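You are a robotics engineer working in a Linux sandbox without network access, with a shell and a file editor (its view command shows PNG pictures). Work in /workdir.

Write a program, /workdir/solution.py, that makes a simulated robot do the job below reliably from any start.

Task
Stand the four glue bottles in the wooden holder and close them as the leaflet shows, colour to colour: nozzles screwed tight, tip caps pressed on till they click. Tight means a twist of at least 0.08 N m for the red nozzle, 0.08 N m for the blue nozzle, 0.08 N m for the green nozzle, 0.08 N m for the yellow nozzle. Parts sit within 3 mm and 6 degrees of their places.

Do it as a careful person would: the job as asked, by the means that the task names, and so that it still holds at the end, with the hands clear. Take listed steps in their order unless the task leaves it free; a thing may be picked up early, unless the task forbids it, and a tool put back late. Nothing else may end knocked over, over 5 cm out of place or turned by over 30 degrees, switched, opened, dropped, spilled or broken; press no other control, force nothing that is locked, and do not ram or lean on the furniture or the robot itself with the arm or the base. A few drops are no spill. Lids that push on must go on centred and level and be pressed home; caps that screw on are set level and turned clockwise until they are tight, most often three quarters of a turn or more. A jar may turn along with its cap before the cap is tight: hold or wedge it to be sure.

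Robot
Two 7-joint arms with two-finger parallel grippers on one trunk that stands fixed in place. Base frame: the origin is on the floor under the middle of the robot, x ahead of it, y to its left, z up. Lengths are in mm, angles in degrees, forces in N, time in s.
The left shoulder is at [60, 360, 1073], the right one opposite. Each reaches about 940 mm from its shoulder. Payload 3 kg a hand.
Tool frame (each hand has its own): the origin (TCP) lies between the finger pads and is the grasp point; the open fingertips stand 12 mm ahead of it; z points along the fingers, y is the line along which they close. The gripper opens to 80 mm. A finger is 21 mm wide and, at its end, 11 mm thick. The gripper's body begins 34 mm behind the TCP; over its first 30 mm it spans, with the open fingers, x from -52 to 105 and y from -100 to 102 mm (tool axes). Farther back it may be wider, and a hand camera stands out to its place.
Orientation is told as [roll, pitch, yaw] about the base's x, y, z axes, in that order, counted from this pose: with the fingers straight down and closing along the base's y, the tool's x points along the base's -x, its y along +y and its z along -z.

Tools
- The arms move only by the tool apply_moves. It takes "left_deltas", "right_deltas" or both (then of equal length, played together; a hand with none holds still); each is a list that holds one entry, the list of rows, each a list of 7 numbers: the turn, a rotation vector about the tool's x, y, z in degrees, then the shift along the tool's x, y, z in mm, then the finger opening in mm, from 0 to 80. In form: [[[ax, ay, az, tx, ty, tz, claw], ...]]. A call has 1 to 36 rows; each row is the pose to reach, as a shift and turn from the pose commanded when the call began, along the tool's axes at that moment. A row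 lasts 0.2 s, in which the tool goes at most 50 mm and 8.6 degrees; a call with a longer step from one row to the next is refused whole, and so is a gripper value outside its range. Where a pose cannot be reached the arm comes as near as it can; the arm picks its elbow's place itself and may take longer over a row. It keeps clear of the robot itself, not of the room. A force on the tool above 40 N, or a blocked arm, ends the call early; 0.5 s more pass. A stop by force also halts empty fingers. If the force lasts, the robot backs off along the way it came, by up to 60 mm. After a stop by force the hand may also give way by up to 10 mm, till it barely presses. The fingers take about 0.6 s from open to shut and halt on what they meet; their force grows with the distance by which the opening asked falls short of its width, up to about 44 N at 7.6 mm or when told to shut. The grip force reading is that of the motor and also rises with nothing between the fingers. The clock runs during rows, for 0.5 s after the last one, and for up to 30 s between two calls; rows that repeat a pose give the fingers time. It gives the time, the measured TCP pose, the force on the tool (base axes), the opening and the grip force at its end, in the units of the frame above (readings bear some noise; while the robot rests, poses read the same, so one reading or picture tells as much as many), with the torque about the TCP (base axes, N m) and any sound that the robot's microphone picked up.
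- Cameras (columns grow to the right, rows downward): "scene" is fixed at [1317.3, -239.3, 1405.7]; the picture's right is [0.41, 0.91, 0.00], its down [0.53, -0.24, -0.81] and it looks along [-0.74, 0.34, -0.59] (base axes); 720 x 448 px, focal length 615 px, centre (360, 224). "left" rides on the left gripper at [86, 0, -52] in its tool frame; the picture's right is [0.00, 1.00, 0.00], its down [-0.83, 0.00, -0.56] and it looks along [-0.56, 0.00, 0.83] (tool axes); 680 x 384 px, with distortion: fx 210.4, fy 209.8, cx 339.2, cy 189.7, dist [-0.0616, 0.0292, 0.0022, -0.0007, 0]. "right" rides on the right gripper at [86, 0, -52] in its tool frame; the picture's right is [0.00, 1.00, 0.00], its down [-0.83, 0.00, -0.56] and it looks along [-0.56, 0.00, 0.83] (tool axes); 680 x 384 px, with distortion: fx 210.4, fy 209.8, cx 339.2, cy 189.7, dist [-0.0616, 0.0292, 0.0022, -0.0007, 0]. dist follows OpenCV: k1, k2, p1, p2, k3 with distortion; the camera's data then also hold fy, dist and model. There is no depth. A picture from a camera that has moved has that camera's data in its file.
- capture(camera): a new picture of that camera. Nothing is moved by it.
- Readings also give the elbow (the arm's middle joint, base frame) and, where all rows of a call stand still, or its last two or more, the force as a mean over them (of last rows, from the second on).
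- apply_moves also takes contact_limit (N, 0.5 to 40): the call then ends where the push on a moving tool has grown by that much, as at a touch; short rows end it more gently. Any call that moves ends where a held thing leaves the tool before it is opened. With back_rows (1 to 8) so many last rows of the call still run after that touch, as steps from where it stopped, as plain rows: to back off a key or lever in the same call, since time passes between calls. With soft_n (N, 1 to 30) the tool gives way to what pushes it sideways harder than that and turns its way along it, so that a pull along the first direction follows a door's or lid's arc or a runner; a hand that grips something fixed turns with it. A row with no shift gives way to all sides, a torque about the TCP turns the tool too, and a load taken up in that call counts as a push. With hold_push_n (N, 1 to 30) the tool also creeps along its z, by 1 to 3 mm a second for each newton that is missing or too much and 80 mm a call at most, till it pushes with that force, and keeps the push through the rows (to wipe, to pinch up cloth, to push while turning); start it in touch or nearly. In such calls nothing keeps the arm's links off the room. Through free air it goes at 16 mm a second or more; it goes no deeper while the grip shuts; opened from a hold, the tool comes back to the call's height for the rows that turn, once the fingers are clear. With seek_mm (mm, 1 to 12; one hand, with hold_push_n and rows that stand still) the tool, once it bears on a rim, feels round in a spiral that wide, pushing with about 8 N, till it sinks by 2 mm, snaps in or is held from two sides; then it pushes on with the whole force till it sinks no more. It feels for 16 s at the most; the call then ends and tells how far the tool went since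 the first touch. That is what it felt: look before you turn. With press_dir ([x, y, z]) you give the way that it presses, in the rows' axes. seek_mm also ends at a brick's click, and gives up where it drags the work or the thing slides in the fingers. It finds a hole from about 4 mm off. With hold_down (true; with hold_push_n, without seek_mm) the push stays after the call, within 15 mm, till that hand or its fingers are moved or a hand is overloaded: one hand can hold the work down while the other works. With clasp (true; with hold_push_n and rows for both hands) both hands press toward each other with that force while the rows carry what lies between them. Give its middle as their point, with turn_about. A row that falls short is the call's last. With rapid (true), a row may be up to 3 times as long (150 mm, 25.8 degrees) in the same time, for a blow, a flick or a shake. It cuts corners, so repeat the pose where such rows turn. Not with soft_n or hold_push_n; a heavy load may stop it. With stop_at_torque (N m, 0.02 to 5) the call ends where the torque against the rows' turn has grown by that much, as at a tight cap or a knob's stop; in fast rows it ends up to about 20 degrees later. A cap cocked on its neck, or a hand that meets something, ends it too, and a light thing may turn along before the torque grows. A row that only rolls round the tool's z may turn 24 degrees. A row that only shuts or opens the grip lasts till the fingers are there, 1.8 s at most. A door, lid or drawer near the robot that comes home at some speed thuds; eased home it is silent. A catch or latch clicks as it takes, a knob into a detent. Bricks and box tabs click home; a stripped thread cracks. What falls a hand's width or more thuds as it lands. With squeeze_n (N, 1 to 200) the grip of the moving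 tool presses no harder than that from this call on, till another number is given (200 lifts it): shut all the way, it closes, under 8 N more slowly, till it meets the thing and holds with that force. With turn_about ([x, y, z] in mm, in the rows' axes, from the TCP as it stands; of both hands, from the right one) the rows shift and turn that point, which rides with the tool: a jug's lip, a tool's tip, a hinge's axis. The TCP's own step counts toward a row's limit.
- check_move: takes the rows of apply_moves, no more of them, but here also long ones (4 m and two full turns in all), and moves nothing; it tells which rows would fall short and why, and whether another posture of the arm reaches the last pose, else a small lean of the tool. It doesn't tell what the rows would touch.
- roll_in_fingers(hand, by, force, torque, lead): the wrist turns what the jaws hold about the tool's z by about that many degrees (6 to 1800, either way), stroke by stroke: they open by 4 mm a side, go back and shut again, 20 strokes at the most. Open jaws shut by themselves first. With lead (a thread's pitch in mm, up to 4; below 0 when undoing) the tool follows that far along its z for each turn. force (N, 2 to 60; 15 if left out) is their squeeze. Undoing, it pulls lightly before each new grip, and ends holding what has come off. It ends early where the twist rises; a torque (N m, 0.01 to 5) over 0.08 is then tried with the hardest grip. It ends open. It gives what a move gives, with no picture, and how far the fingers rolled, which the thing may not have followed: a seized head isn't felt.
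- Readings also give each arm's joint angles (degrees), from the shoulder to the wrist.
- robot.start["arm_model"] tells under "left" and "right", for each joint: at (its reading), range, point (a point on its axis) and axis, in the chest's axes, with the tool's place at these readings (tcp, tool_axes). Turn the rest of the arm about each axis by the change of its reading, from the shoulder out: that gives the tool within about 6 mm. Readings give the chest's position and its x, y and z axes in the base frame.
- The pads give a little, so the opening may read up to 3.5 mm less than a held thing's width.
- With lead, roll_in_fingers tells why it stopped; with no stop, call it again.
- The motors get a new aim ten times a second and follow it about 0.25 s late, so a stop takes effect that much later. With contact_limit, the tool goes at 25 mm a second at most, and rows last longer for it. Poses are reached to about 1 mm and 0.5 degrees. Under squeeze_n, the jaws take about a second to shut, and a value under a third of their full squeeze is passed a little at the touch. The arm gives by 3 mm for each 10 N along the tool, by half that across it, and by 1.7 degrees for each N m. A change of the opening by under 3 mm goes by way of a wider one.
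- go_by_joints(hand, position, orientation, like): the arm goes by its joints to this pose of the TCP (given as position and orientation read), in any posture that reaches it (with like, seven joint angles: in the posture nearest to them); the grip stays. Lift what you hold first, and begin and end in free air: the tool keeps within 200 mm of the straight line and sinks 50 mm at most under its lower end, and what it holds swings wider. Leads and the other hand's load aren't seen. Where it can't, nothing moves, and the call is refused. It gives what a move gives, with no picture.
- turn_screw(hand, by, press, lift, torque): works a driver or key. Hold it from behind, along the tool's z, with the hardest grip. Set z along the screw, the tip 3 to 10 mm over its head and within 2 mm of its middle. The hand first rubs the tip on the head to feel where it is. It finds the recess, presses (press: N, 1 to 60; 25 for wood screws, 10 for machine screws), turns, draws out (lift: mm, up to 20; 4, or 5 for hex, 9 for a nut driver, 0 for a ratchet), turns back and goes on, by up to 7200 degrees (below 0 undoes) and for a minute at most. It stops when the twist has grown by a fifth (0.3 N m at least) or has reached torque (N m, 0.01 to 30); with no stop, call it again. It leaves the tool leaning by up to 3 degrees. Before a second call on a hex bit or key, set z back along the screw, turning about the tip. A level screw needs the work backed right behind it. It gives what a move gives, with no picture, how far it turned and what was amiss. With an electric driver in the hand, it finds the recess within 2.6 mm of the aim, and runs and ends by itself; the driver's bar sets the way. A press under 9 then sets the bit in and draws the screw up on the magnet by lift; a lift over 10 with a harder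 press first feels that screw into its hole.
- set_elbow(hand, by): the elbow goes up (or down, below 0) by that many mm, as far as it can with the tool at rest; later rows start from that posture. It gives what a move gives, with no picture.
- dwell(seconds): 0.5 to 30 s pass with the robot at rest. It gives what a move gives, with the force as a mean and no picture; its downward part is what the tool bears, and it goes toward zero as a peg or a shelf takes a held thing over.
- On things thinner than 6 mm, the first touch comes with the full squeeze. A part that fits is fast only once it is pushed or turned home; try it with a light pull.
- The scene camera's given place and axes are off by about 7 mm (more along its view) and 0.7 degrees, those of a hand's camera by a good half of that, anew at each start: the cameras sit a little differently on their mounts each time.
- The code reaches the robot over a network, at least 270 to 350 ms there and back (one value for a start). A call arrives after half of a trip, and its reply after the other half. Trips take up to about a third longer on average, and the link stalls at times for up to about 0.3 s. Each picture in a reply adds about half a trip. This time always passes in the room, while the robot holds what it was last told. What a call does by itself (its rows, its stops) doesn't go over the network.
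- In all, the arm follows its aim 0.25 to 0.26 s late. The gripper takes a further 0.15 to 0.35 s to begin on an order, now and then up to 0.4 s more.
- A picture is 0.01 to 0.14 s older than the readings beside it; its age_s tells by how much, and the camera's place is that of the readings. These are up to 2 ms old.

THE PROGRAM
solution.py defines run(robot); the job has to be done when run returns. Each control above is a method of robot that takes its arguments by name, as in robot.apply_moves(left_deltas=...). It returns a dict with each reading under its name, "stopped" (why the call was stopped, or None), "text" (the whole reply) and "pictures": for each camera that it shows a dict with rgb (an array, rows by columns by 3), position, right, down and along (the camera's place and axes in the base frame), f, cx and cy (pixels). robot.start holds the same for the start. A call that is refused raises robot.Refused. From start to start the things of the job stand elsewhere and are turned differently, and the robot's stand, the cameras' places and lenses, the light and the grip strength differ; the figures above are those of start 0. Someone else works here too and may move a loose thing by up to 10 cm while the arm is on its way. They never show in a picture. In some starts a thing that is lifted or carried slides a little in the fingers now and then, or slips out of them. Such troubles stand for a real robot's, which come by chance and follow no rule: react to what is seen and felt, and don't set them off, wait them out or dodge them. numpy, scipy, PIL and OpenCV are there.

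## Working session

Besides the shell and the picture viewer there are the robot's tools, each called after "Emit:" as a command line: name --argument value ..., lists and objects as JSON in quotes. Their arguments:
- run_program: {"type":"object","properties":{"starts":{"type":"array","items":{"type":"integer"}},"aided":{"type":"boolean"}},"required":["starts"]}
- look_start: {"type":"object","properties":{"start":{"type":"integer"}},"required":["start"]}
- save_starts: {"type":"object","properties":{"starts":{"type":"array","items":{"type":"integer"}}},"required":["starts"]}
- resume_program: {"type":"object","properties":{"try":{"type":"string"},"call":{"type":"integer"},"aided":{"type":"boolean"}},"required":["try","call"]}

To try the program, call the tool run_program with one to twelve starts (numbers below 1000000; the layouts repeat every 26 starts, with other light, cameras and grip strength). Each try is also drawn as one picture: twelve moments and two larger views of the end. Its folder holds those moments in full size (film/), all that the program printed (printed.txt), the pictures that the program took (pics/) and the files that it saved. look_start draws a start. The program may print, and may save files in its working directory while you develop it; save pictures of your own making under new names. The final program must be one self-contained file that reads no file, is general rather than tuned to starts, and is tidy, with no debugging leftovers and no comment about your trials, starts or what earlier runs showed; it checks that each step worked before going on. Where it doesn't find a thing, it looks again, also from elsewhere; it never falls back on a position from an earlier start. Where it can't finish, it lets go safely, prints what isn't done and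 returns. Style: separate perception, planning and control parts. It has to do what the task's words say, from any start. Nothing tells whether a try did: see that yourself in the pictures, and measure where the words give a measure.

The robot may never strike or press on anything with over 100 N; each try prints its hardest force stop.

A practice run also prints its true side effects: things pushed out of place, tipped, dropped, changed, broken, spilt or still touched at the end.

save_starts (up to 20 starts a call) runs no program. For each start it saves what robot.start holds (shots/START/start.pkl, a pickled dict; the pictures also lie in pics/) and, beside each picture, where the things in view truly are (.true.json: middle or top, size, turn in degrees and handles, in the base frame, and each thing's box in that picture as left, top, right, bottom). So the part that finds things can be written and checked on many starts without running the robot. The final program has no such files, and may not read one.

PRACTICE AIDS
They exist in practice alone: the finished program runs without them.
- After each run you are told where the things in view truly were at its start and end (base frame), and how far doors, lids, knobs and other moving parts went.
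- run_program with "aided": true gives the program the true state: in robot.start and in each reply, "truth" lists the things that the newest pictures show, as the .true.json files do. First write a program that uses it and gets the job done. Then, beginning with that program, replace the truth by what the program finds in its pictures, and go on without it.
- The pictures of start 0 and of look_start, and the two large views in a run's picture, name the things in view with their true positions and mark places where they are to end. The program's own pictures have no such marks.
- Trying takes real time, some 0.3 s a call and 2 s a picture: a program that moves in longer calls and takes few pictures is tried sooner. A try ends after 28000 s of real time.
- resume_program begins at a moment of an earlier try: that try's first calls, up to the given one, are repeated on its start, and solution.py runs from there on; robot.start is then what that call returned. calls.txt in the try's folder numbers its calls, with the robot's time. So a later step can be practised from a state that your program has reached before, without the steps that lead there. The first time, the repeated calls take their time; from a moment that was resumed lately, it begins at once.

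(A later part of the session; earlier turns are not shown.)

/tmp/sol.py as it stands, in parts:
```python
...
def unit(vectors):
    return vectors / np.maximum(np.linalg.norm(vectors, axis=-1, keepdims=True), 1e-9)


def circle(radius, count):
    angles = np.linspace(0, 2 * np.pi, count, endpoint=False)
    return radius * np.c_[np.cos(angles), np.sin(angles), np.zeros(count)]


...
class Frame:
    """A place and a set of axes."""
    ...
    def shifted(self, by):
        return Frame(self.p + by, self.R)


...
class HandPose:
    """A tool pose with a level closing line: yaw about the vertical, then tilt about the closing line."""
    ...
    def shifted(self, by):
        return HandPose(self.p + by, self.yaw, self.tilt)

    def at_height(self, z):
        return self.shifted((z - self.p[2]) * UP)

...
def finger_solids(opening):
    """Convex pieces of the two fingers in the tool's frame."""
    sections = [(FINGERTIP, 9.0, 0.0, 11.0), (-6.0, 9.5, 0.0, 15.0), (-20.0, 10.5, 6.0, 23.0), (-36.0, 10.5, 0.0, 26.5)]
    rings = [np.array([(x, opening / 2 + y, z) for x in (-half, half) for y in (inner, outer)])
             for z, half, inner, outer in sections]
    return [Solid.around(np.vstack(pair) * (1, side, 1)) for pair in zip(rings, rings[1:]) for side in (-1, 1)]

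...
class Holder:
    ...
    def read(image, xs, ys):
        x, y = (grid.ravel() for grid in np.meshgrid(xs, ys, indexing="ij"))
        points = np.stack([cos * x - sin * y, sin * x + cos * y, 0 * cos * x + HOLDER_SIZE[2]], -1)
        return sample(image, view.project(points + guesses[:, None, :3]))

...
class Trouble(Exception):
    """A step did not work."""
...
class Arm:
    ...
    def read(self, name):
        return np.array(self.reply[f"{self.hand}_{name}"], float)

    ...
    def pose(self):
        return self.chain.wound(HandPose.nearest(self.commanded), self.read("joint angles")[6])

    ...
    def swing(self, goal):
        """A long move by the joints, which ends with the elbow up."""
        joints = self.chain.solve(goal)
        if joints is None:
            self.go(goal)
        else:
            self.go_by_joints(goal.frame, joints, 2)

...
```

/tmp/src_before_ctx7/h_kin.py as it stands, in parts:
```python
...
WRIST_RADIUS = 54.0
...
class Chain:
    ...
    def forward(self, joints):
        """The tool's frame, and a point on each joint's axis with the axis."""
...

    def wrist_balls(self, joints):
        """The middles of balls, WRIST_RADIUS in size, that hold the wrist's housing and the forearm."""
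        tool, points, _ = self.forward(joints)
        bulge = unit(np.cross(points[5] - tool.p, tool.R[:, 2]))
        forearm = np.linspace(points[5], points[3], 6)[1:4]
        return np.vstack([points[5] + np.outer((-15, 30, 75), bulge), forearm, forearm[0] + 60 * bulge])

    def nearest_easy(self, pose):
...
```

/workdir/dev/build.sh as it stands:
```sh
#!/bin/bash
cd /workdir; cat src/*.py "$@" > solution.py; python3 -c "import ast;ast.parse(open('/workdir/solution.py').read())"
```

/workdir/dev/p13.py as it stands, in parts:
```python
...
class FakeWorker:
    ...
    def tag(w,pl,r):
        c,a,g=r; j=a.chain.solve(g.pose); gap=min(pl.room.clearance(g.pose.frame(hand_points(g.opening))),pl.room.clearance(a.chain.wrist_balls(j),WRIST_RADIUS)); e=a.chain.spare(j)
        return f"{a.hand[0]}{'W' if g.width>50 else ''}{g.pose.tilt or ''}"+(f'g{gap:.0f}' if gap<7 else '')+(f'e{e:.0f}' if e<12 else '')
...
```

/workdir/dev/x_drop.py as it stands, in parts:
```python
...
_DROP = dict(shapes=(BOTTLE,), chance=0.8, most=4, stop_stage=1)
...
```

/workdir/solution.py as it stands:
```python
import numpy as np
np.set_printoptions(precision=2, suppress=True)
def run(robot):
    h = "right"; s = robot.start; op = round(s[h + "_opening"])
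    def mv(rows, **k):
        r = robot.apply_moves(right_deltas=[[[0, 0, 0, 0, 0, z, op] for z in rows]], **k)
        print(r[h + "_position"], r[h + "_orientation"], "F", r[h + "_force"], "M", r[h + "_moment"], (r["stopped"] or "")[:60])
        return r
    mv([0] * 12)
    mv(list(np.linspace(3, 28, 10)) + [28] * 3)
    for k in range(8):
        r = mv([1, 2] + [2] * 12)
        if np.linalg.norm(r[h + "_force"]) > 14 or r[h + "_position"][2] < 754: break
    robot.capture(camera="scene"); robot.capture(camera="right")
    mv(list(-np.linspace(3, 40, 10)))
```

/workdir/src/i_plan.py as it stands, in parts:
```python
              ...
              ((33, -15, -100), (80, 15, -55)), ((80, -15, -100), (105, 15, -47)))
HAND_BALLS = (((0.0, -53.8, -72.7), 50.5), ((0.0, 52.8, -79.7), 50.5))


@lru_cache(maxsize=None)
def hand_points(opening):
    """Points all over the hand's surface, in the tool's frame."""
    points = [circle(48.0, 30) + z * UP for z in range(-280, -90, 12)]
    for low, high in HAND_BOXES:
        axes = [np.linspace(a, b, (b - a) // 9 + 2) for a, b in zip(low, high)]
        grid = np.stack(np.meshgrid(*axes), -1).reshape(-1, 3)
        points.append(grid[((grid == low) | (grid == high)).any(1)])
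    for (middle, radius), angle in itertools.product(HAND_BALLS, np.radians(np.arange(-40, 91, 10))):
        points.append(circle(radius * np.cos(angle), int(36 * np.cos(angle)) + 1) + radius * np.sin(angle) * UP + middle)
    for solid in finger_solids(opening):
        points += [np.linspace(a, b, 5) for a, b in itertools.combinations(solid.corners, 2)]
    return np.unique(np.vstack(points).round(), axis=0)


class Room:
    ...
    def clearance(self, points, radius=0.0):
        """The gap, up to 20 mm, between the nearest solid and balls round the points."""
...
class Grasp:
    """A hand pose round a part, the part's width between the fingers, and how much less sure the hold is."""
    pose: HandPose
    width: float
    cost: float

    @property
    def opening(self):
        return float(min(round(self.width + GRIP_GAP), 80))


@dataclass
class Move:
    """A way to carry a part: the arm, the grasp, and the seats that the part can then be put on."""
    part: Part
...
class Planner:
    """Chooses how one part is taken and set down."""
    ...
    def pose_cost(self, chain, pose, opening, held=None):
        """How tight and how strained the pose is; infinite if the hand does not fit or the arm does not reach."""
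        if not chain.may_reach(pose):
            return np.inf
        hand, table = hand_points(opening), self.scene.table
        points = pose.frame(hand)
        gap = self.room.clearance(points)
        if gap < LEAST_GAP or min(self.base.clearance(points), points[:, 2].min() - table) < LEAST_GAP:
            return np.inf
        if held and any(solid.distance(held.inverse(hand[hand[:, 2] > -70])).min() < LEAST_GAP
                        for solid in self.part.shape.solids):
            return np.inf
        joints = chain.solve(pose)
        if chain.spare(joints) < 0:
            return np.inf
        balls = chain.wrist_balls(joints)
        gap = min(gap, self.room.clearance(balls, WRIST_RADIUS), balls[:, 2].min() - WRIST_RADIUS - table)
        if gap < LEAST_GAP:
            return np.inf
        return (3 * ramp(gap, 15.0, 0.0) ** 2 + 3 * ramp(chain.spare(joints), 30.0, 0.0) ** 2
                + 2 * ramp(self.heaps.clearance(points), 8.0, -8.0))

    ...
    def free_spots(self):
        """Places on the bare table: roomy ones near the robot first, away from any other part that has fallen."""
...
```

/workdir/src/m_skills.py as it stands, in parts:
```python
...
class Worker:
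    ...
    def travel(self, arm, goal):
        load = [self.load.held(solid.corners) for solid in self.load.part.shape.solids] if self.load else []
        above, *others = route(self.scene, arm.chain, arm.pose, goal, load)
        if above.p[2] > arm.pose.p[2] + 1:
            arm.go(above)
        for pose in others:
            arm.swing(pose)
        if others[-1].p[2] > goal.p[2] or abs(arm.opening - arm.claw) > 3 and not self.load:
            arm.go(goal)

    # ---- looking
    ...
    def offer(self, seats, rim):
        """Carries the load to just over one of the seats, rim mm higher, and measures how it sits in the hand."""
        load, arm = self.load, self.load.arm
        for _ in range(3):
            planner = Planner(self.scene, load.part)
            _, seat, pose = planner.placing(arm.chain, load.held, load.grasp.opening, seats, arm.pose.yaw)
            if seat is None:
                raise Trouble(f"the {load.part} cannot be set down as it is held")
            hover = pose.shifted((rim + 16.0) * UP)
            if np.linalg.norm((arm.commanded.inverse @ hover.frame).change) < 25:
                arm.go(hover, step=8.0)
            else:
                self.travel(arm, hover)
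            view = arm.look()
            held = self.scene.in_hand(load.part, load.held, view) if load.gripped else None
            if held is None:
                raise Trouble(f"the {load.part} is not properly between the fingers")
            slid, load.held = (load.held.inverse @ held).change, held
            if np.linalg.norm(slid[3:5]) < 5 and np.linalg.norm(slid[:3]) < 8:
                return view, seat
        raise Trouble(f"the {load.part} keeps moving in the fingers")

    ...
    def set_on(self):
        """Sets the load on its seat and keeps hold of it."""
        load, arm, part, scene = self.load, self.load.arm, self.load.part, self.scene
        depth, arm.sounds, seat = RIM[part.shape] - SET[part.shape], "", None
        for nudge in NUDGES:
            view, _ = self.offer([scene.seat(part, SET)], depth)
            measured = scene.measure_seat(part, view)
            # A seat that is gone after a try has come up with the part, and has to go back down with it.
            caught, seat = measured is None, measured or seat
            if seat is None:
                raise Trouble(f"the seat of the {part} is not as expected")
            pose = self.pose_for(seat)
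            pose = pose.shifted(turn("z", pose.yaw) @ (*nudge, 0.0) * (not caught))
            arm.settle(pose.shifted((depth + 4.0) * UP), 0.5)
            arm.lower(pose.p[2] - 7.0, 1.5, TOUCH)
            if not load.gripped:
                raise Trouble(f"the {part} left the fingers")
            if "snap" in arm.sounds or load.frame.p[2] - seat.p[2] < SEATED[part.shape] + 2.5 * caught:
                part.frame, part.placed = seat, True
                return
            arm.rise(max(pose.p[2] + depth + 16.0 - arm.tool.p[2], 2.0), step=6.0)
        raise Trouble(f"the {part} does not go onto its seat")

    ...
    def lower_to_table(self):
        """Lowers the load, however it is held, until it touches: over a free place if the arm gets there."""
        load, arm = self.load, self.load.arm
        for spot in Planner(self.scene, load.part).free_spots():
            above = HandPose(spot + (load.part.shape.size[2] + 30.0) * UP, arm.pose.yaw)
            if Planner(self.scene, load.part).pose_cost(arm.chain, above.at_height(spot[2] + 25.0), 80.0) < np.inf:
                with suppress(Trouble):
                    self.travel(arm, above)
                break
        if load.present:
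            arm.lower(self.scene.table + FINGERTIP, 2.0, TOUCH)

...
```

```bash
cd /workdir; for s in 44 49 50 51 52 53 54 55 56 57; do echo -n "$s: "; grep "in_hand.*bottle" runs/027_start$s/log.txt | sed -E 's/.*in_hand (\w+) bottle F\[ *[-0-9.]+ +[-0-9.]+ +([-0-9.]+) *\].*-> (F\[ *[-0-9.]+ +[-0-9.]+ +([-0-9.]+) *\]|None).*/\1 \2>\4/' | tr '\n' ';'; grep -m1 "jaws 0.00" runs/027_start$s/log.txt | grep -o "gf[0-9.]*"; done
python3 - <<'E'
import re
def sub(f,a,b):
    s=open(f).read(); assert s.count(a)==1,(f,a,s.count(a)); open(f,'w').write(s.replace(a,b))
sub('src/h_kin.py','''    def wrist_balls(self, joints):
        """The middles of balls, WRIST_RADIUS in size, that hold the wrist's housing and the forearm."""
        tool, points, _ = self.forward(joints)
        bulge = unit(np.cross(points[5] - tool.p, tool.R[:, 2]))
        forearm = np.linspace(points[5], points[3], 6)[1:4]
        return np.vstack([points[5] + np.outer((-15, 30, 75), bulge), forearm, forearm[0] + 60 * bulge])
''','''    def wrist(self, joints):
        """The middles of balls of WRIST_RADIUS that hold the wrist and the forearm, and the rim of the wrist's end."""
        tool, points, _ = self.forward(joints)
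        bulge = unit(np.cross(points[5] - tool.p, tool.R[:, 2]))
        forearm = np.linspace(points[5], points[3], 6)[1:4]
        end = Frame(points[5] + 133.0 * bulge, np.c_[tool.R[:, 2], np.cross(bulge, tool.R[:, 2]), bulge])
        return (np.vstack([points[5] + np.outer((-15, 30, 75), bulge), forearm, forearm[0] + 60 * bulge]),
                end(circle(48.0, 20)))
''')
sub('src/i_plan.py','''        balls = chain.wrist_balls(joints)
        gap = min(gap, self.room.clearance(balls, WRIST_RADIUS), balls[:, 2].min() - WRIST_RADIUS - table)
''','''        for points_of_arm, radius in zip(chain.wrist(joints), (WRIST_RADIUS, 0.0)):
            gap = min(gap, self.room.clearance(points_of_arm, radius), points_of_arm[:, 2].min() - radius - table)
''')
sub('src/i_plan.py','''    for solid in finger_solids(opening):
''','''    points += [np.linspace((-10, y, -4), (10, y, -4), 5) for y in np.outer((-1, 1), opening / 2 + KNUCKLE).ravel()]
    for solid in finger_solids(opening):
''')
sub('src/i_plan.py','''HAND_BALLS = (((0.0, -53.8, -72.7), 50.5), ((0.0, 52.8, -79.7), 50.5))
''','''HAND_BALLS = (((0.0, -53.8, -72.7), 50.5), ((0.0, 52.8, -79.7), 50.5))
# How far a finger's knuckle, just behind the pad, stands out from the pad's face.
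KNUCKLE = np.array([19.0, 24.0])
''')
sub('src/m_skills.py','''            arm.swing(pose)
        if others[-1]''','''            arm.swing(pose)
        if self.load:
            self.load.check()
        if others[-1]''')
sub('src/m_skills.py','''    @property
    def frame(self):
        return self.arm.tool @ self.held
''','''    @property
    def frame(self):
        return self.arm.tool @ self.held

    def check(self):
        if not self.gripped:
            raise Trouble(f"the {self.part} has slid out of its grasp")
''')
sub('src/m_skills.py','''        for _ in range(3):
            planner = Planner(self.scene, load.part)
''','''        for _ in range(3):
            load.check()
            planner = Planner(self.scene, load.part)
''')
sub('src/m_skills.py','''            if not load.gripped:
                raise Trouble(f"the {part} left the fingers")
''','''            load.check()
''')
sub('src/m_skills.py','''        for spot in Planner(self.scene, load.part).free_spots():
            above = HandPose(spot + (load.part.shape.size[2] + 30.0) * UP, arm.pose.yaw)
            if Planner(self.scene, load.part).pose_cost(arm.chain, above.at_height(spot[2] + 25.0), 80.0) < np.inf:
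                with suppress(Trouble):
                    self.travel(arm, above)
                break
''','''        planner, taken = Planner(self.scene, load.part), load.grasp.pose
        for spot, turned in itertools.product(planner.free_spots(), (0, 45, -45, 90, -90)):
            down = HandPose(spot * (1, 1, 0) + taken.p[2] * UP, arm.pose.yaw + turned, taken.tilt)
            if planner.pose_cost(arm.chain, down, load.grasp.opening) < np.inf:
                with suppress(Trouble):
                    self.travel(arm, down.shifted(60.0 * UP))
                break
''')
E
sed -i 's/pl.room.clearance(a.chain.wrist_balls(j),WRIST_RADIUS)/pl.room.clearance(a.chain.wrist(j)[0],WRIST_RADIUS),pl.room.clearance(a.chain.wrist(j)[1])/' dev/p13.py; grep -l wrist_balls dev/*.py src/*.py
```

```text
44: red 86.1>86.8;blue 84.6>84.7;green -0.5>1.8;green 86.3>85.9;yellow 86.3>85.8;gf31.8
49: red 84.5>84.8;blue 86.1>85.8;green 85.7>86.;yellow 86.3>93.3;gf26.1
50: red 84.7>85.1;blue 85.6>85.9;green 83.2>83.3;yellow 82.8>86.1;gf26.2
51: red 85.7>85.8;blue 85.8>86.2;green 82.7>82.6;yellow 85.7>85.6;gf29.5
52: green 85.9>85.9;red 79.3>78.9;blue 77.6>77.3;yellow 85.7>85.5;gf20.4
53: red 86.3>89.;blue 85.1>94.;blue 94.>93.9;green 83.>82.8;green 82.8>82.8;green 82.8>82.9;yellow 85.1>85.5;gf27.7
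54: red 85.9>91.5;blue 86.7>86.4;green 85.7>85.7;yellow 86.3>85.9;yellow 85.9>85.8;gf29.4
55: blue 86.1>85.9;green 83.1>82.9;yellow 83.>83.;red 85.5>85.7;gf21.4
56: green 56.7>56.3;green 56.3>56.3;blue 86.9>86.6;yellow 86.5>90.;red 86.>86.2;gf28.0
57: red 86.1>86.5;blue 85.7>86.;yellow 86.3>86.5;green 84.7>85.6;green 86.4>86.8;gf27.8
dev/p14.py
dev/p16.py
dev/r1.py
```

```bash
cd /workdir; dev/build.sh dev/x_log.py; cd dev; (time timeout 570 python3 p13.py 4 0 21 25 3 7 11 12 16 19 23 24 18 13 14 5) 2>&1 | cut -c1-230 | tail -40
```

```text
4 ASIDE[red nozzle l-25.0g7e3 [  71. -157.]] l l rW35.0e5 r r r r r l-30.0g4e9 l l-15.0 r7.5 47s
0 l ASIDE[blue tip cap l-22.5g5e7 [109. 132.]] r-22.5 lW l l l r-7.5g4 l r l r l 29s
21 ASIDE[blue tip cap r-7.5 [-119.  130.]] l30.0e6 l r22.5 r l l l r l45.0 l l-7.5 r 35s
25 ASIDE[red nozzle l-7.5 [ 71. -96.]] l r l r r l r-22.5g5 l7.5 l-15.0 l l r 31s
3 lg4 r l l r l r l-30.0 l r r r 24s
7 l r r-7.5 r l l7.5 l7.5 l l45.0g6 l l15.0 l 23s
11 l15.0 l r rg6 l r l r l l l-30.0 l 16s
12 l7.5 r l l r-30.0 l l l l-7.5 l r l-15.0 15s
16 l l l l30.0 r l-22.5 l r-30.0g6 r r-22.5 l r-30.0 14s
19 l r rg6 l r l l7.5 r7.5 l l7.5 l l-22.5 18s
23 l7.5 r r rg6 r r l-22.5 r rg7 r l l7.5 22s
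24 r r l r-15.0 r l l22.5 l7.5 l7.5 r l-30.0g4 l 24s
18 l r7.5 l r-7.5 l7.5 l l l-22.5 r l7.5 l r-15.0 29s
13 l r r r r-22.5 l l l-22.5 l l l l7.5 24s
14 l r l r r l r l r r-7.5 l r 18s
5 l r l l l-22.5 l r-15.0 l l r r l 14s

real	3m22.797s
user	6m21.652s
sys	0m0.866s
```

```bash
cd /workdir; cat > dev/x_small.py <<'E'
_DROP.update(shapes=(NOZZLE, CAP), chance=0.45, most=3, stop_stage=3)
_MAX_SETBACKS = 14
E
dev/build.sh dev/x_log.py dev/x_drop.py dev/x_small.py
```

```text
(no output)
```

Emit:
run_program --starts '[1,2,6,9,13,14,17,22]' --aided true

```text
start 1: the program ran to its end; ended at 1030 s after 385 calls; force stops 0; side effects: none; picture: runs/030_start1/film.png
truly, at the start (base frame, mm): red-labelled glue bottle middle [687.0, 166.0, 793.0], turned -135.0 degrees; blue-labelled glue bottle middle [594.0, 179.0, 793.0], turned -99.0 degrees; green-labelled glue bottle middle [835.0, -46.0, 793.0], turned -116.0 degrees; yellow-labelled glue bottle middle [727.0, 101.0, 793.0], turned -127.0 degrees; red nozzle middle [494.0, 9.0, 757.0], turned 152.0 degrees; red tip cap middle [485.0, -58.0, 752.0], turned 172.0 degrees; blue nozzle middle [711.0, -211.0, 757.0], turned 1.0 degrees; blue tip cap middle [580.0, -72.0, 752.0], turned 122.0 degrees; green nozzle middle [637.0, 226.0, 757.0], turned 128.0 degrees; green tip cap middle [625.0, -134.0, 752.0], turned 170.0 degrees; yellow nozzle middle [777.0, 14.0, 757.0], turned 84.0 degrees; yellow tip cap middle [562.0, -162.0, 752.0], turned -50.0 degrees; glue bottle leaflet middle [943.0, 231.0, 873.0], turned -44.0 degrees; white pouch bundle middle [764.0, -276.0, 748.0], turned -42.0 degrees
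truly, at the end (base frame, mm): red-labelled glue bottle middle [587.0, 64.0, 801.0], turned -135.0 degrees; blue-labelled glue bottle middle [631.0, 19.0, 801.0], turned 47.0 degrees; green-labelled glue bottle middle [676.0, -26.0, 801.0], turned -135.0 degrees; yellow-labelled glue bottle middle [721.0, -72.0, 801.0], turned -135.0 degrees; red nozzle middle [587.0, 64.0, 861.0], turned 138.0 degrees; red tip cap middle [587.0, 64.0, 871.0], turned 144.0 degrees; blue nozzle middle [631.0, 19.0, 861.0], turned 2.0 degrees; blue tip cap middle [631.0, 19.0, 871.0], turned 112.0 degrees; green nozzle middle [676.0, -26.0, 861.0], turned 125.0 degrees; green tip cap middle [676.0, -26.0, 871.0], turned 159.0 degrees; yellow nozzle middle [721.0, -72.0, 861.0], turned 24.0 degrees; yellow tip cap middle [721.0, -72.0, 871.0], turned -51.0 degrees
Setback: dropped on purpose.
Setback: dropped on purpose.
Setback: dropped on purpose.
All four bottles stand closed in the holder.

start 2: the program ran to its end; ended at 996 s after 391 calls; force stops 0; side effects: none; picture: runs/030_start2/film.png
truly, at the start (base frame, mm): red-labelled glue bottle middle [738.0, 18.0, 793.0], turned -38.0 degrees; blue-labelled glue bottle middle [630.0, 45.0, 793.0], turned -47.0 degrees; green-labelled glue bottle middle [636.0, -275.0, 793.0], turned -176.0 degrees; yellow-labelled glue bottle middle [571.0, 112.0, 793.0], turned -164.0 degrees; red nozzle middle [784.0, -120.0, 757.0], turned -179.0 degrees; red tip cap middle [692.0, -6.0, 752.0], turned 9.0 degrees; blue nozzle middle [491.0, -131.0, 757.0], turned -124.0 degrees; blue tip cap middle [503.0, -220.0, 752.0], turned -162.0 degrees; green nozzle middle [401.0, -115.0, 757.0], turned -39.0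 degrees; green tip cap middle [493.0, 84.0, 752.0], turned 21.0 degrees; yellow nozzle middle [424.0, -162.0, 757.0], turned -26.0 degrees; yellow tip cap middle [574.0, -240.0, 752.0], turned -107.0 degrees; white pouch bundle middle [693.0, -346.0, 748.0], turned -42.0 degrees; glue bottle leaflet middle [841.0, 164.0, 873.0], turned -50.0 degrees; yellow pouch bundle middle [788.0, -251.0, 748.0], turned -49.0 degrees; pink pouch bundle middle [884.0, -155.0, 748.0], turned -43.0 degrees
truly, at the end (base frame, mm): red-labelled glue bottle middle [516.0, -6.0, 801.0], turned -134.0 degrees; blue-labelled glue bottle middle [561.0, -51.0, 801.0], turned 46.0 degrees; green-labelled glue bottle middle [606.0, -98.0, 801.0], turned -134.0 degrees; yellow-labelled glue bottle middle [651.0, -142.0, 801.0], turned -135.0 degrees; red nozzle middle [516.0, -6.0, 861.0], turned -179.0 degrees; red tip cap middle [516.0, -6.0, 871.0], turned -6.0 degrees; blue nozzle middle [561.0, -51.0, 861.0], turned -109.0 degrees; blue tip cap middle [561.0, -51.0, 871.0], turned -137.0 degrees; green nozzle middle [606.0, -98.0, 861.0], turned 13.0 degrees; green tip cap middle [606.0, -98.0, 871.0], turned 8.0 degrees; yellow nozzle middle [651.0, -142.0, 861.0], turned -41.0 degrees; yellow tip cap middle [651.0, -142.0, 871.0], turned -124.0 degrees
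Setback: dropped on purpose.
Setback: dropped on purpose.
Setback: dropped on purpose.
All four bottles stand closed in the holder.

start 6: the program ran to its end; ended at 1022 s after 403 calls; force stops 0; side effects: none; picture: runs/030_start6/film.png
truly, at the start (base frame, mm): red-labelled glue bottle middle [552.0, 209.0, 793.0], turned -28.0 degrees; blue-labelled glue bottle middle [361.0, 297.0, 793.0], turned 95.0 degrees; green-labelled glue bottle middle [647.0, 238.0, 793.0], turned 165.0 degrees; yellow-labelled glue bottle middle [542.0, 280.0, 793.0], turned -174.0 degrees; red nozzle middle [379.0, 219.0, 757.0], turned -30.0 degrees; red tip cap middle [452.0, -4.0, 752.0], turned -75.0 degrees; blue nozzle middle [445.0, -58.0, 757.0], turned 75.0 degrees; blue tip cap middle [485.0, 228.0, 752.0], turned -138.0 degrees; green nozzle middle [460.0, 282.0, 757.0], turned 51.0 degrees; green tip cap middle [309.0, 200.0, 752.0], turned 125.0 degrees; yellow nozzle middle [627.0, -49.0, 757.0], turned 34.0 degrees; yellow tip cap middle [426.0, 231.0, 752.0], turned -94.0 degrees; glue bottle leaflet middle [465.0, 454.0, 873.0], turned 0.0 degrees; white pouch bundle middle [735.0, -5.0, 748.0], turned 3.0 degrees; yellow pouch bundle middle [735.0, 130.0, 748.0], turned -4.0 degrees; pink pouch bundle middle [735.0, 265.0, 748.0], turned 2.0 degrees
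truly, at the end (base frame, mm): red-labelled glue bottle middle [369.0, 110.0, 801.0], turned 92.0 degrees; blue-labelled glue bottle middle [433.0, 110.0, 801.0], turned 91.0 degrees; green-labelled glue bottle middle [497.0, 110.0, 801.0], turned 91.0 degrees; yellow-labelled glue bottle middle [561.0, 109.0, 801.0], turned -89.0 degrees; red nozzle middle [369.0, 110.0, 861.0], turned -28.0 degrees; red tip cap middle [369.0, 110.0, 871.0], turned -73.0 degrees; blue nozzle middle [433.0, 110.0, 861.0], turned 76.0 degrees; blue tip cap middle [433.0, 110.0, 871.0], turned -135.0 degrees; green nozzle middle [497.0, 110.0, 861.0], turned 36.0 degrees; green tip cap middle [497.0, 110.0, 871.0], turned 111.0 degrees; yellow nozzle middle [561.0, 109.0, 861.0], turned 35.0 degrees; yellow tip cap middle [561.0, 109.0, 871.0], turned -108.0 degrees
Setback: dropped on purpose.
Setback: dropped on purpose.
Setback: dropped on purpose.
All four bottles stand closed in the holder.

start 9: the program ran to its end; ended at 1417 s after 447 calls; force stops 0; side effects: none; picture: runs/030_start9/film.png
truly, at the start (base frame, mm): red-labelled glue bottle middle [656.0, 175.0, 793.0], turned 147.0 degrees; blue-labelled glue bottle middle [454.0, 228.0, 793.0], turned 69.0 degrees; green-labelled glue bottle middle [572.0, 157.0, 793.0], turned 125.0 degrees; yellow-labelled glue bottle middle [621.0, 260.0, 793.0], turned 177.0 degrees; red nozzle middle [439.0, -8.0, 757.0], turned -105.0 degrees; red tip cap middle [669.0, -40.0, 752.0], turned 177.0 degrees; blue nozzle middle [718.0, -71.0, 757.0], turned 139.0 degrees; blue tip cap middle [653.0, -89.0, 752.0], turned 106.0 degrees; green nozzle middle [812.0, -71.0, 757.0], turned 58.0 degrees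; green tip cap middle [488.0, -94.0, 752.0], turned -133.0 degrees; yellow nozzle middle [539.0, 271.0, 757.0], turned -76.0 degrees; yellow tip cap middle [493.0, -13.0, 752.0], turned 94.0 degrees; glue bottle leaflet middle [611.0, 420.0, 873.0], turned 2.0 degrees; white pouch bundle middle [885.0, -55.0, 748.0], turned 3.0 degrees
truly, at the end (base frame, mm): red-labelled glue bottle middle [519.0, 59.0, 801.0], turned 90.0 degrees; blue-labelled glue bottle middle [583.0, 60.0, 801.0], turned 90.0 degrees; green-labelled glue bottle middle [648.0, 60.0, 801.0], turned 90.0 degrees; yellow-labelled glue bottle middle [712.0, 60.0, 801.0], turned 90.0 degrees; red nozzle middle [519.0, 59.0, 861.0], turned -104.0 degrees; red tip cap middle [578.0, 19.0, 790.0], turned 177.0 degrees; blue nozzle middle [736.0, -26.0, 754.0], turned -110.0 degrees; blue tip cap middle [653.0, -89.0, 752.0], turned 106.0 degrees; green nozzle middle [648.0, 60.0, 861.0], turned 58.0 degrees; green tip cap middle [648.0, 60.0, 871.0], turned -133.0 degrees; yellow nozzle middle [712.0, 60.0, 861.0], turned -150.0 degrees; yellow tip cap middle [712.0, 60.0, 871.0], turned 116.0 degrees
Setback: dropped on purpose.
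Setback: dropped on purpose.
Setback: there is no way to grasp the blue nozzle.
Setback: there is no way to grasp the blue nozzle.
Setback: there is no way to grasp the blue nozzle.
Setback: there is no way to grasp the blue nozzle.
Setback: there is no way to grasp the blue nozzle.
Setback: there is no way to grasp the blue nozzle.
Setback: there is no way to grasp the blue nozzle.
Setback: dropped on purpose.
Setback: there is no way to grasp the red tip cap.
Setback: there is no way to grasp the red tip cap.
Setback: there is no way to grasp the red tip cap.
Setback: there is no way to grasp the red tip cap.
aborted

start 13: the program ran to its end; ended at 1873 s after 810 calls; force stops 0; side effects: refill red nozzle on the floor; picture: runs/030_start13/film.png
truly, at the start (base frame, mm): red-labelled glue bottle middle [580.0, 180.0, 793.0], turned 116.0 degrees; blue-labelled glue bottle middle [471.0, 222.0, 793.0], turned 162.0 degrees; green-labelled glue bottle middle [767.0, -45.0, 793.0], turned -75.0 degrees; yellow-labelled glue bottle middle [571.0, -83.0, 793.0], turned 22.0 degrees; red nozzle middle [508.0, -11.0, 757.0], turned -35.0 degrees; red tip cap middle [684.0, 153.0, 752.0], turned 41.0 degrees; blue nozzle middle [642.0, 209.0, 757.0], turned 38.0 degrees; blue tip cap middle [753.0, 107.0, 752.0], turned 47.0 degrees; green nozzle middle [669.0, -80.0, 757.0], turned -44.0 degrees; green tip cap middle [407.0, -64.0, 752.0], turned -82.0 degrees; yellow nozzle middle [469.0, 148.0, 757.0], turned 159.0 degrees; yellow tip cap middle [381.0, -19.0, 752.0], turned 152.0 degrees; glue bottle leaflet middle [563.0, 416.0, 873.0], turned 3.0 degrees; white pouch bundle middle [835.0, -55.0, 748.0], turned 3.0 degrees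; pink pouch bundle middle [835.0, 215.0, 748.0], turned 2.0 degrees
truly, at the end (base frame, mm): red-labelled glue bottle middle [470.0, 61.0, 801.0], turned 90.0 degrees; blue-labelled glue bottle middle [533.0, 60.0, 801.0], turned 91.0 degrees; green-labelled glue bottle middle [597.0, 60.0, 801.0], turned -89.0 degrees; yellow-labelled glue bottle middle [661.0, 60.0, 801.0], turned 91.0 degrees; red tip cap middle [684.0, 153.0, 752.0], turned 41.0 degrees; blue nozzle middle [533.0, 60.0, 861.0], turned 39.0 degrees; blue tip cap middle [533.0, 60.0, 871.0], turned 36.0 degrees; green nozzle middle [597.0, 60.0, 861.0], turned -58.0 degrees; green tip cap middle [597.0, 60.0, 871.0], turned -96.0 degrees; yellow nozzle middle [661.0, 60.0, 861.0], turned 159.0 degrees; yellow tip cap middle [661.0, 60.0, 871.0], turned 155.0 degrees
Setback: dropped on purpose.
Setback: the red nozzle is nowhere to be seen.
Setback: dropped on purpose.
Setback: the seat of the yellow nozzle is not as expected.
Setback: there is no way to grasp the red nozzle.
Setback: the red nozzle is nowhere to be seen.
Setback: the red nozzle is nowhere to be seen.
Setback: dropped on purpose.
Not done: red nozzle, red tip cap.

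start 14: the program ran to its end; ended at 1015 s after 393 calls; force stops 0; side effects: none; picture: runs/030_start14/film.png
truly, at the start (base frame, mm): red-labelled glue bottle middle [578.0, 240.0, 793.0], turned 28.0 degrees; blue-labelled glue bottle middle [486.0, 194.0, 793.0], turned 54.0 degrees; green-labelled glue bottle middle [746.0, 191.0, 793.0], turned -136.0 degrees; yellow-labelled glue bottle middle [650.0, -75.0, 793.0], turned -80.0 degrees; red nozzle middle [435.0, 131.0, 757.0], turned 178.0 degrees; red tip cap middle [770.0, -62.0, 752.0], turned 32.0 degrees; blue nozzle middle [538.0, -112.0, 757.0], turned -138.0 degrees; blue tip cap middle [809.0, -88.0, 752.0], turned -83.0 degrees; green nozzle middle [715.0, -90.0, 757.0], turned 7.0 degrees; green tip cap middle [464.0, -18.0, 752.0], turned -110.0 degrees; yellow nozzle middle [619.0, 169.0, 757.0], turned 79.0 degrees; yellow tip cap middle [528.0, -38.0, 752.0], turned 39.0 degrees; glue bottle leaflet middle [615.0, 404.0, 873.0], turned 0.0 degrees; pink pouch bundle middle [885.0, 215.0, 748.0], turned 2.0 degrees
truly, at the end (base frame, mm): red-labelled glue bottle middle [519.0, 60.0, 801.0], turned -89.0 degrees; blue-labelled glue bottle middle [583.0, 60.0, 801.0], turned 91.0 degrees; green-labelled glue bottle middle [647.0, 59.0, 801.0], turned -89.0 degrees; yellow-labelled glue bottle middle [710.0, 60.0, 801.0], turned -90.0 degrees; red nozzle middle [519.0, 60.0, 861.0], turned 179.0 degrees; red tip cap middle [519.0, 60.0, 871.0], turned 36.0 degrees; blue nozzle middle [583.0, 60.0, 861.0], turned -153.0 degrees; blue tip cap middle [583.0, 60.0, 871.0], turned -97.0 degrees; green nozzle middle [647.0, 59.0, 861.0], turned 41.0 degrees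; green tip cap middle [647.0, 59.0, 871.0], turned -108.0 degrees; yellow nozzle middle [710.0, 60.0, 861.0], turned 95.0 degrees; yellow tip cap middle [710.0, 60.0, 871.0], turned 39.0 degrees
Setback: dropped on purpose.
Setback: dropped on purpose.
Setback: dropped on purpose.
All four bottles stand closed in the holder.

start 17: the program ran to its end; ended at 1034 s after 401 calls; force stops 0; side effects: none; picture: runs/030_start17/film.png
truly, at the start (base frame, mm): red-labelled glue bottle middle [499.0, -77.0, 793.0], turned -65.0 degrees; blue-labelled glue bottle middle [418.0, 154.0, 793.0], turned 131.0 degrees; green-labelled glue bottle middle [595.0, 263.0, 793.0], turned -175.0 degrees; yellow-labelled glue bottle middle [730.0, 183.0, 793.0], turned -43.0 degrees; red nozzle middle [714.0, -102.0, 757.0], turned 177.0 degrees; red tip cap middle [757.0, 91.0, 752.0], turned 55.0 degrees; blue nozzle middle [603.0, 150.0, 757.0], turned 144.0 degrees; blue tip cap middle [408.0, -16.0, 752.0], turned -156.0 degrees; green nozzle middle [428.0, -65.0, 757.0], turned -24.0 degrees; green tip cap middle [560.0, -19.0, 752.0], turned 178.0 degrees; yellow nozzle middle [641.0, 205.0, 757.0], turned -9.0 degrees; yellow tip cap middle [380.0, -92.0, 752.0], turned -141.0 degrees; glue bottle leaflet middle [590.0, 428.0, 873.0], turned 1.0 degrees; white pouch bundle middle [835.0, -55.0, 748.0], turned 3.0 degrees; pink pouch bundle middle [835.0, 215.0, 748.0], turned 2.0 degrees
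truly, at the end (base frame, mm): red-labelled glue bottle middle [469.0, 61.0, 801.0], turned -89.0 degrees; blue-labelled glue bottle middle [534.0, 60.0, 801.0], turned 90.0 degrees; green-labelled glue bottle middle [597.0, 60.0, 801.0], turned 89.0 degrees; yellow-labelled glue bottle middle [661.0, 59.0, 801.0], turned 91.0 degrees; red nozzle middle [469.0, 61.0, 861.0], turned 160.0 degrees; red tip cap middle [469.0, 61.0, 871.0], turned 70.0 degrees; blue nozzle middle [534.0, 60.0, 861.0], turned 114.0 degrees; blue tip cap middle [534.0, 60.0, 871.0], turned -157.0 degrees; green nozzle middle [597.0, 60.0, 861.0], turned -20.0 degrees; green tip cap middle [597.0, 60.0, 871.0], turned 177.0 degrees; yellow nozzle middle [661.0, 59.0, 861.0], turned -39.0 degrees; yellow tip cap middle [661.0, 59.0, 871.0], turned -141.0 degrees
Setback: the yellow bottle has slid out of its grasp.
Setback: dropped on purpose.
Setback: dropped on purpose.
All four bottles stand closed in the holder.

start 22: the program ran to its end; ended at 1590 s after 618 calls; force stops 1, the hardest at 58 N; side effects: none; picture: runs/030_start22/film.png
truly, at the start (base frame, mm): red-labelled glue bottle middle [411.0, 219.0, 793.0], turned -2.0 degrees; blue-labelled glue bottle middle [542.0, 11.0, 793.0], turned -25.0 degrees; green-labelled glue bottle middle [681.0, 316.0, 793.0], turned 49.0 degrees; yellow-labelled glue bottle middle [764.0, 300.0, 793.0], turned -84.0 degrees; red nozzle middle [592.0, 269.0, 757.0], turned 94.0 degrees; red tip cap middle [483.0, 62.0, 752.0], turned -3.0 degrees; blue nozzle middle [624.0, -35.0, 757.0], turned -106.0 degrees; blue tip cap middle [505.0, 305.0, 752.0], turned -153.0 degrees; green nozzle middle [633.0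, 90.0, 757.0], turned -31.0 degrees; green tip cap middle [716.0, 12.0, 752.0], turned 91.0 degrees; yellow nozzle middle [490.0, 242.0, 757.0], turned 7.0 degrees; yellow tip cap middle [622.0, 34.0, 752.0], turned -19.0 degrees; glue bottle leaflet middle [589.0, 492.0, 873.0], turned -2.0 degrees; pink pouch bundle middle [835.0, 315.0, 748.0], turned 2.0 degrees
truly, at the end (base frame, mm): red-labelled glue bottle middle [469.0, 160.0, 801.0], turned 90.0 degrees; blue-labelled glue bottle middle [533.0, 160.0, 801.0], turned -89.0 degrees; green-labelled glue bottle middle [597.0, 160.0, 801.0], turned 92.0 degrees; yellow-labelled glue bottle middle [658.0, 165.0, 802.0], turned 20.0 degrees; red nozzle middle [716.0, 375.0, 754.0], turned -147.0 degrees; red tip cap middle [483.0, 62.0, 752.0], turned -3.0 degrees; blue nozzle middle [533.0, 160.0, 861.0], turned -119.0 degrees; blue tip cap middle [505.0, 305.0, 752.0], turned -153.0 degrees; green nozzle middle [597.0, 160.0, 861.0], turned -1.0 degrees; green tip cap middle [716.0, 12.0, 752.0], turned 91.0 degrees; yellow nozzle middle [690.0, 30.0, 754.0], turned -75.0 degrees; yellow tip cap middle [622.0, 34.0, 752.0], turned -19.0 degrees
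Setback: dropped on purpose.
Setback: dropped on purpose.
Setback: the yellow nozzle is nowhere to be seen.
Setback: the yellow nozzle is nowhere to be seen.
Setback: the right hand did not arrive (stopped in row 5 (right hand): the force on the tool passed its limit at 58 N (the readings are from after the stop); the commanded pose is now the measured one).
Setback: dropped on purpose.
Setback: there is no way to grasp the yellow nozzle.
Setback: there is no way to grasp the yellow nozzle.
Setback: there is no way to grasp the yellow nozzle.
Setback: there is no way to grasp the yellow nozzle.
Setback: there is no way to grasp the yellow nozzle.
Setback: there is no way to grasp the red nozzle.
Setback: there is no way to grasp the red nozzle.
Setback: there is no way to grasp the red nozzle.
aborted
```

```bash
cd /workdir; for s in 1 2 6 9 13 14 17 22; do echo "== $s"; awk '/DROP/{print substr($0,1,90); want=$3" "$4; n=0} want && /best_pose/ && index($0,want) && n<2 {print "      " substr($0,1,170); n++}' runs/030_start$s/log.txt; done; n=$(grep -n "58 N" runs/030_start22/log.txt | head -1 | cut -d: -f1); sed -n "$((n-14)),$((n+22))p" runs/030_start22/log.txt | cut -c1-190
```

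```text
== 1
#112 DROP red nozzle 0 F[492.8   8.5 890.2]y-15l0.0
      #130    best_pose red nozzle [492.8   8.6 899.3] 280.0 -> (0.80,F[492.7   8.7 740.1]y-36l0.0) TRUE 493 9 740 y152 t0 [1.4s]
#197 DROP yellow nozzle 0 F[776.9  15.4 911.8]y29l0.1
      #215    best_pose yellow nozzle [776.9  15.4 921.6] 280.0 -> (0.79,F[777.   15.4 740.1]y-7l0.0) TRUE 777 16 740 y84 t0 [1.6s]
#281 DROP red tip cap 0 F[487.2 -57.5 876.6]y-16l0.0
      #301    best_pose red tip cap [487.5 -57.4 890.2] 280.0 -> (1.08,F[486.9 -57.2 740.1]y-1l0.0) TRUE 487 -57 740 y172 t0 [1.1s]
== 2
#167 DROP green nozzle 1 F[ 498.7 -107.2  923.5]y-8l0.3
      #186    best_pose green nozzle [ 498.8 -107.   932.5] 280.0 -> (0.78,F[ 498.6 -106.4  739.6]y6l0.0) TRUE 499 -107 740 y-32 t0 [1.1s]
#196 DROP yellow nozzle 0 F[ 423.5 -162.2  865.6]y-7l0.0
      #216    best_pose yellow nozzle [ 423.7 -162.2  874.9] 280.0 -> (0.83,F[ 423.5 -162.1  739.6]y18l0.0) TRUE 424 -162 740 y-26 t0 [1.6s]
#320 DROP green tip cap 0 F[493.4  83.4 863.7]y-9l0.0
      #340    best_pose green tip cap [493.4  83.4 876.9] 280.0 -> (0.95,F[492.5  83.5 739.6]y3l0.0) TRUE 493 83 740 y22 t0 [1.0s]
== 6
#115 DROP red nozzle 0 F[379.7 220.3 858.8]y18l0.0
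      #134    best_pose red nozzle [379.7 220.3 867.7] 280.0 -> (0.93,F[379.4 220.3 739.6]y-67l0.0) TRUE 380 221 740 y-30 t0 [1.5s]
#142 DROP blue nozzle 0 F[444.3 -58.2 872.6]y11l0.2
      #162    best_pose blue nozzle [444.4 -58.2 881.9] 280.0 -> (1.06,F[443.7 -57.9 739.6]y12l0.0) TRUE 444 -58 740 y75 t0 [1.3s]
#204 DROP yellow nozzle 0 F[628.  -51.2 907.2]y29l0.0
      #222    best_pose yellow nozzle [628.1 -51.2 916.4] 280.0 -> (1.01,F[628.1 -51.4 739.6]y-12l0.0) TRUE 628 -51 740 y34 t0 [1.6s]
== 9
#139 DROP blue nozzle 1 F[625.   18.2 922.9]y32l0.3
      #157    best_pose blue nozzle [625.   18.2 932.3] 280.0 -> (0.84,F[733.3 -24.8 754.6]y-116l88.2) TRUE 736 -26 737 y-110 t90 [1.6s]
#192 DROP yellow nozzle 0 F[538.2 271.6 868.7]y9l0.0
      #212    best_pose yellow nozzle [538.2 271.6 877.8] 280.0 -> (0.83,F[538.3 272.  739.9]y-24l0.0) TRUE 538 272 740 y-76 t0 [1.6s]
#341 DROP red tip cap 1 F[578.3  19.3 923.3]y24l0.2
      #359    best_pose red tip cap [578.1  19.4 936.7] 280.0 -> (1.06,F[577.5  20.  798.5]y-151l174.8) TRUE 578 19 778 y177 t0 
      #415    best_pose red tip cap [577.5  20.  798.5] 280.0 -> (1.06,F[577.9  19.5 798.4]y-112l174.9) TRUE 578 19 778 y177 t0 
== 13
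#124 DROP red nozzle 1 F[483.6  34.4 899.2]y8l0.1
      #142    best_pose red nozzle [483.8  34.1 908.5] 280.0 -> (0.55,None) TRUE 1595 -500 0 y-113 t0 [1.9s]
      #157    best_pose red nozzle [564.8  59.8 740. ] 280.0 -> (0.55,None) TRUE 1595 -500 0 y-113 t0 [2.0s]
#365 DROP yellow nozzle 1 F[489.  138.5 898.5]y-6l0.2
      #383    best_pose yellow nozzle [488.9 138.4 907.9] 280.0 -> (0.99,F[489.1 138.9 740. ]y-23l0.0) TRUE 489 139 740 y160 t0 [1.6s]
#752 DROP green tip cap 2 F[597.2  59.7 893.6]y-16l0.2
== 14
#141 DROP blue nozzle 0 F[ 537.3 -111.8  874.2]y-17l0.0
      #160    best_pose blue nozzle [ 537.4 -112.   884.1] 280.0 -> (0.89,F[ 537.2 -111.9  740.7]y21l0.0) TRUE 537 -112 740 y-138 t0 [1.3s]
#173 DROP green nozzle 0 F[712.9 -22.4 916.5]y1l0.1
      #191    best_pose green nozzle [712.9 -22.3 925.7] 280.0 -> (0.85,F[712.9 -23.2 740.7]y9l0.0) TRUE 713 -23 740 y11 t0 [1.3s]
#289 DROP red tip cap 0 F[769.5 -61.4 867.6]y10l0.0
      #308    best_pose red tip cap [769.4 -61.5 880.7] 280.0 -> (1.06,F[769.2 -61.9 740.7]y-12l0.0) TRUE 769 -62 740 y33 t0 [1.2s]
== 17
#244 DROP yellow nozzle 0 F[641.3 206.4 885. ]y15l0.0
      #262    best_pose yellow nozzle [641.3 206.4 894.2] 280.0 -> (0.85,F[641.5 206.1 740.1]y29l0.0) TRUE 641 206 740 y-9 t0 [1.8s]
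#317 DROP blue tip cap 0 F[407.8 -16.4 916.1]y10l0.1
      #335    best_pose blue tip cap [407.8 -16.4 929.4] 280.0 -> (0.79,F[409.5 -14.3 740.1]y-33l0.0) TRUE 410 -14 740 y-157 t0 
== 22
#130 DROP red nozzle 1 F[491.  179.9 898.7]y8l0.2
      #148    best_pose red nozzle [491.2 181.  907.9] 280.0 -> (0.55,None) TRUE 716 375 737 y-147 t90 [1.2s]
      #162    best_pose red nozzle [564.7 160.  739.7] 280.0 -> (1.07,F[725.1 360.  755. ]y-142l91.4) TRUE 716 375 737 y-147 t90 [1.6s]
#173 DROP yellow nozzle 2 F[661.  159.2 869.4]y26l0.3
      #194    best_pose yellow nozzle [669.5  94.8 903.9] 280.0 -> (0.55,None) TRUE 662 89 814 y14 t56 [2.8s]
      #208    best_pose yellow nozzle [564.7 160.  739.7] 280.0 -> (0.55,None) TRUE 662 89 814 y14 t56 [2.6s]
#462 DROP green nozzle 0 F[632.7  83.4 905.2]y-5l0.0
      #480    best_pose green nozzle [632.8  83.5 914.3] 280.0 -> (1.02,F[632.8  90.  739.7]y-53l0.0) TRUE 633 90 740 y-32 t0 [1.1s]
#405    refit yellow nozzle F[660.6 159.6 849.7]y89l0.0 0.50 3.0 -> fit F[660.7 159.5 848.8]y89l0.0 a0.10 n72 TRUE 662 89 814 y14 t56 
#405    is_seated yellow nozzle -> False TRUE 662 89 814 y14 t56 
#405    find_on_seat yellow nozzle -> False TRUE 662 89 814 y14 t56 
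#405    refit yellow nozzle F[819.4 173.3 739.7]y-36l0.0 4.0 0.00 0.00 -> fit F[821.4 176.5 739.7]y-36l0.0 a0.25 n206 TRUE 662 89 814 y14 t56 
#405    refit yellow nozzle F[848.7 181.8 757.7]y-97l91.5 4.0 6.0 12.0 -> fit F[846.2 177.7 753.7]y-58l84.1 a0.26 n201 TRUE 662 89 814 y14 t56 
#405    refit yellow nozzle F[823.3 186.  755. ]y87l90.8 4.0 6.0 12.0 -> fit F[822.7 175.3 746.7]y75l92.1 a0.22 n193 TRUE 662 89 814 y14 t56 
#405    refit yellow nozzle F[852.  170.  751.4]y157l88.3 4.0 6.0 12.0 -> fit F[847.8 170.4 750.6]y128l77.7 a0.25 n204 TRUE 662 89 814 y14 t56 
#405    refit yellow nozzle F[844.9 183.  751.6]y-71l69.1 4.0 6.0 12.0 -> fit F[843.3 182.  749.6]y-62l64.8 a0.20 n204 TRUE 662 89 814 y14 t56 
#405    refit yellow nozzle F[817.8 188.9 757.1]y81l117.5 4.0 6.0 12.0 -> fit F[822.2 182.8 756.9]y94l142.0 a0.29 n152 TRUE 662 89 814 y14 t56 
#405    best_pose yellow nozzle [894.6 280.2 739.7] 280.0 -> (0.55,None) TRUE 662 89 814 y14 t56 [2.2s]
#405    refit red nozzle F[725.1 360.  755. ]y-142l91.4 1.00 -> fit F[725.8 360.2 755. ]y-141l91.4 a0.90 n191 TRUE 716 375 737 y-147 t90 
#405 PRINT Setback: the yellow nozzle is nowhere to be seen.
#405 > recover t=850.7
#407 > assemble green nozzle t=857.1
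#410    !! apply_moves t 874.1 None stopped in row 5 (right hand): the force on the tool passed its limit at 58 N (the readings are from after the stop); the commanded pose is now the measur
#410    took green nozzle M 2.9 right GH[632.7  89.9 756.8]y105t-22.5w29 seat F[597.5 160.5 849.7]y90l0.0
#410 PRINT Setback: the right hand did not arrive (stopped in row 5 (right hand): the force on the tool passed its limit at 58 N (the readings are from after the stop); the commanded pose is
#410 > recover t=874.1
#412 > seek green nozzle t=877.7
#417    look left [564.7 122.4 940.4] q [ 23.  14.   2. 120.  -1.  51.   1.]
#421    look left [705.9  70.8 929.5] q [  22.   34.    3.   93.   -4.   48. -169.]
#424    look left [658.4 160.2 949.7] q [ 21.  22.  -2. 108.  -5.  51. -87.]
#427    look left [589.6  28.9 930. ] q [ 32.  23.  -1. 109.   7.  49.  81.]
#427    refit green bottle F[597.5 160.5 747.7]y90l0.0 1.20 0.00 -> fit F[597.5 160.5 747.7]y90l0.0 a0.83 n329 TRUE 598 161 748 y90 t0 
#427    refit green nozzle F[597.5 160.5 849.7]y90l0.0 0.50 3.0 -> fit F[596.8 160.5 848.5]y90l0.0 a0.06 n259 TRUE 633 90 740 y-31 t0 
#427    is_seated green nozzle -> False TRUE 633 90 740 y-31 t0 
#427    find_on_seat green nozzle -> False TRUE 633 90 740 y-31 t0 
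#427    refit green nozzle F[633.3  89.7 739.7]y-5l0.0 4.0 0.00 0.00 -> fit F[632.9  89.8 739.7]y-5l0.0 a0.69 n190 TRUE 633 90 740 y-31 t0 
#427    best_pose green nozzle [632.7  89.9 739.7] 280.0 -> (0.87,F[632.9  89.8 739.7]y-5l0.0) TRUE 633 90 740 y-31 t0 
#427    refit blue nozzle F[623.9 -35.6 739.7]y6l0.0 1.00 -> fit F[624.5 -34.9 739.7]y6l0.0 a0.66 n108 TRUE 624 -35 740 y-106 t0 
#427    refit red tip cap F[482.8  61.9 739.7]y6l0.0 1.00 -> fit F[483.1  62.2 739.7]y6l0.0 a0.89 n63 TRUE 483 62 740 y-3 t0 
#427    refit blue tip cap F[504.1 304.6 739.7]y-2l0.0 1.00 -> fit F[504.2 304.7 739.7]y-2l0.0 a0.89 n71 TRUE 505 305 740 y-153 t0 
#427    refit green tip cap F[715.4  11.8 739.7]y5l0.0 1.00 -> fit F[715.6  12.1 739.7]y5l0.0 a0.85 n60 TRUE 716 12 740 y91 t0 
#427    refit yellow tip cap F[621.2  33.4 739.7]y10l0.0 1.00 -> fit F[621.6  33.7 739.7]y10l0.0 a0.89 n85 TRUE 622 34 740 y-19 t0 
#427 > assemble blue nozzle t=907.0
#431    look left [624.8 -36.  800.8] q [36. 45. -1. 92.  1. 42. 80.]
#431    refit blue nozzle F[623.9 -35.6 739.7]y6l0.0 4.0 -> fit F[624.8 -34.2 739.7]y6l0.0 a0.93 n80 TRUE 624 -35 740 y-106 t0 
```

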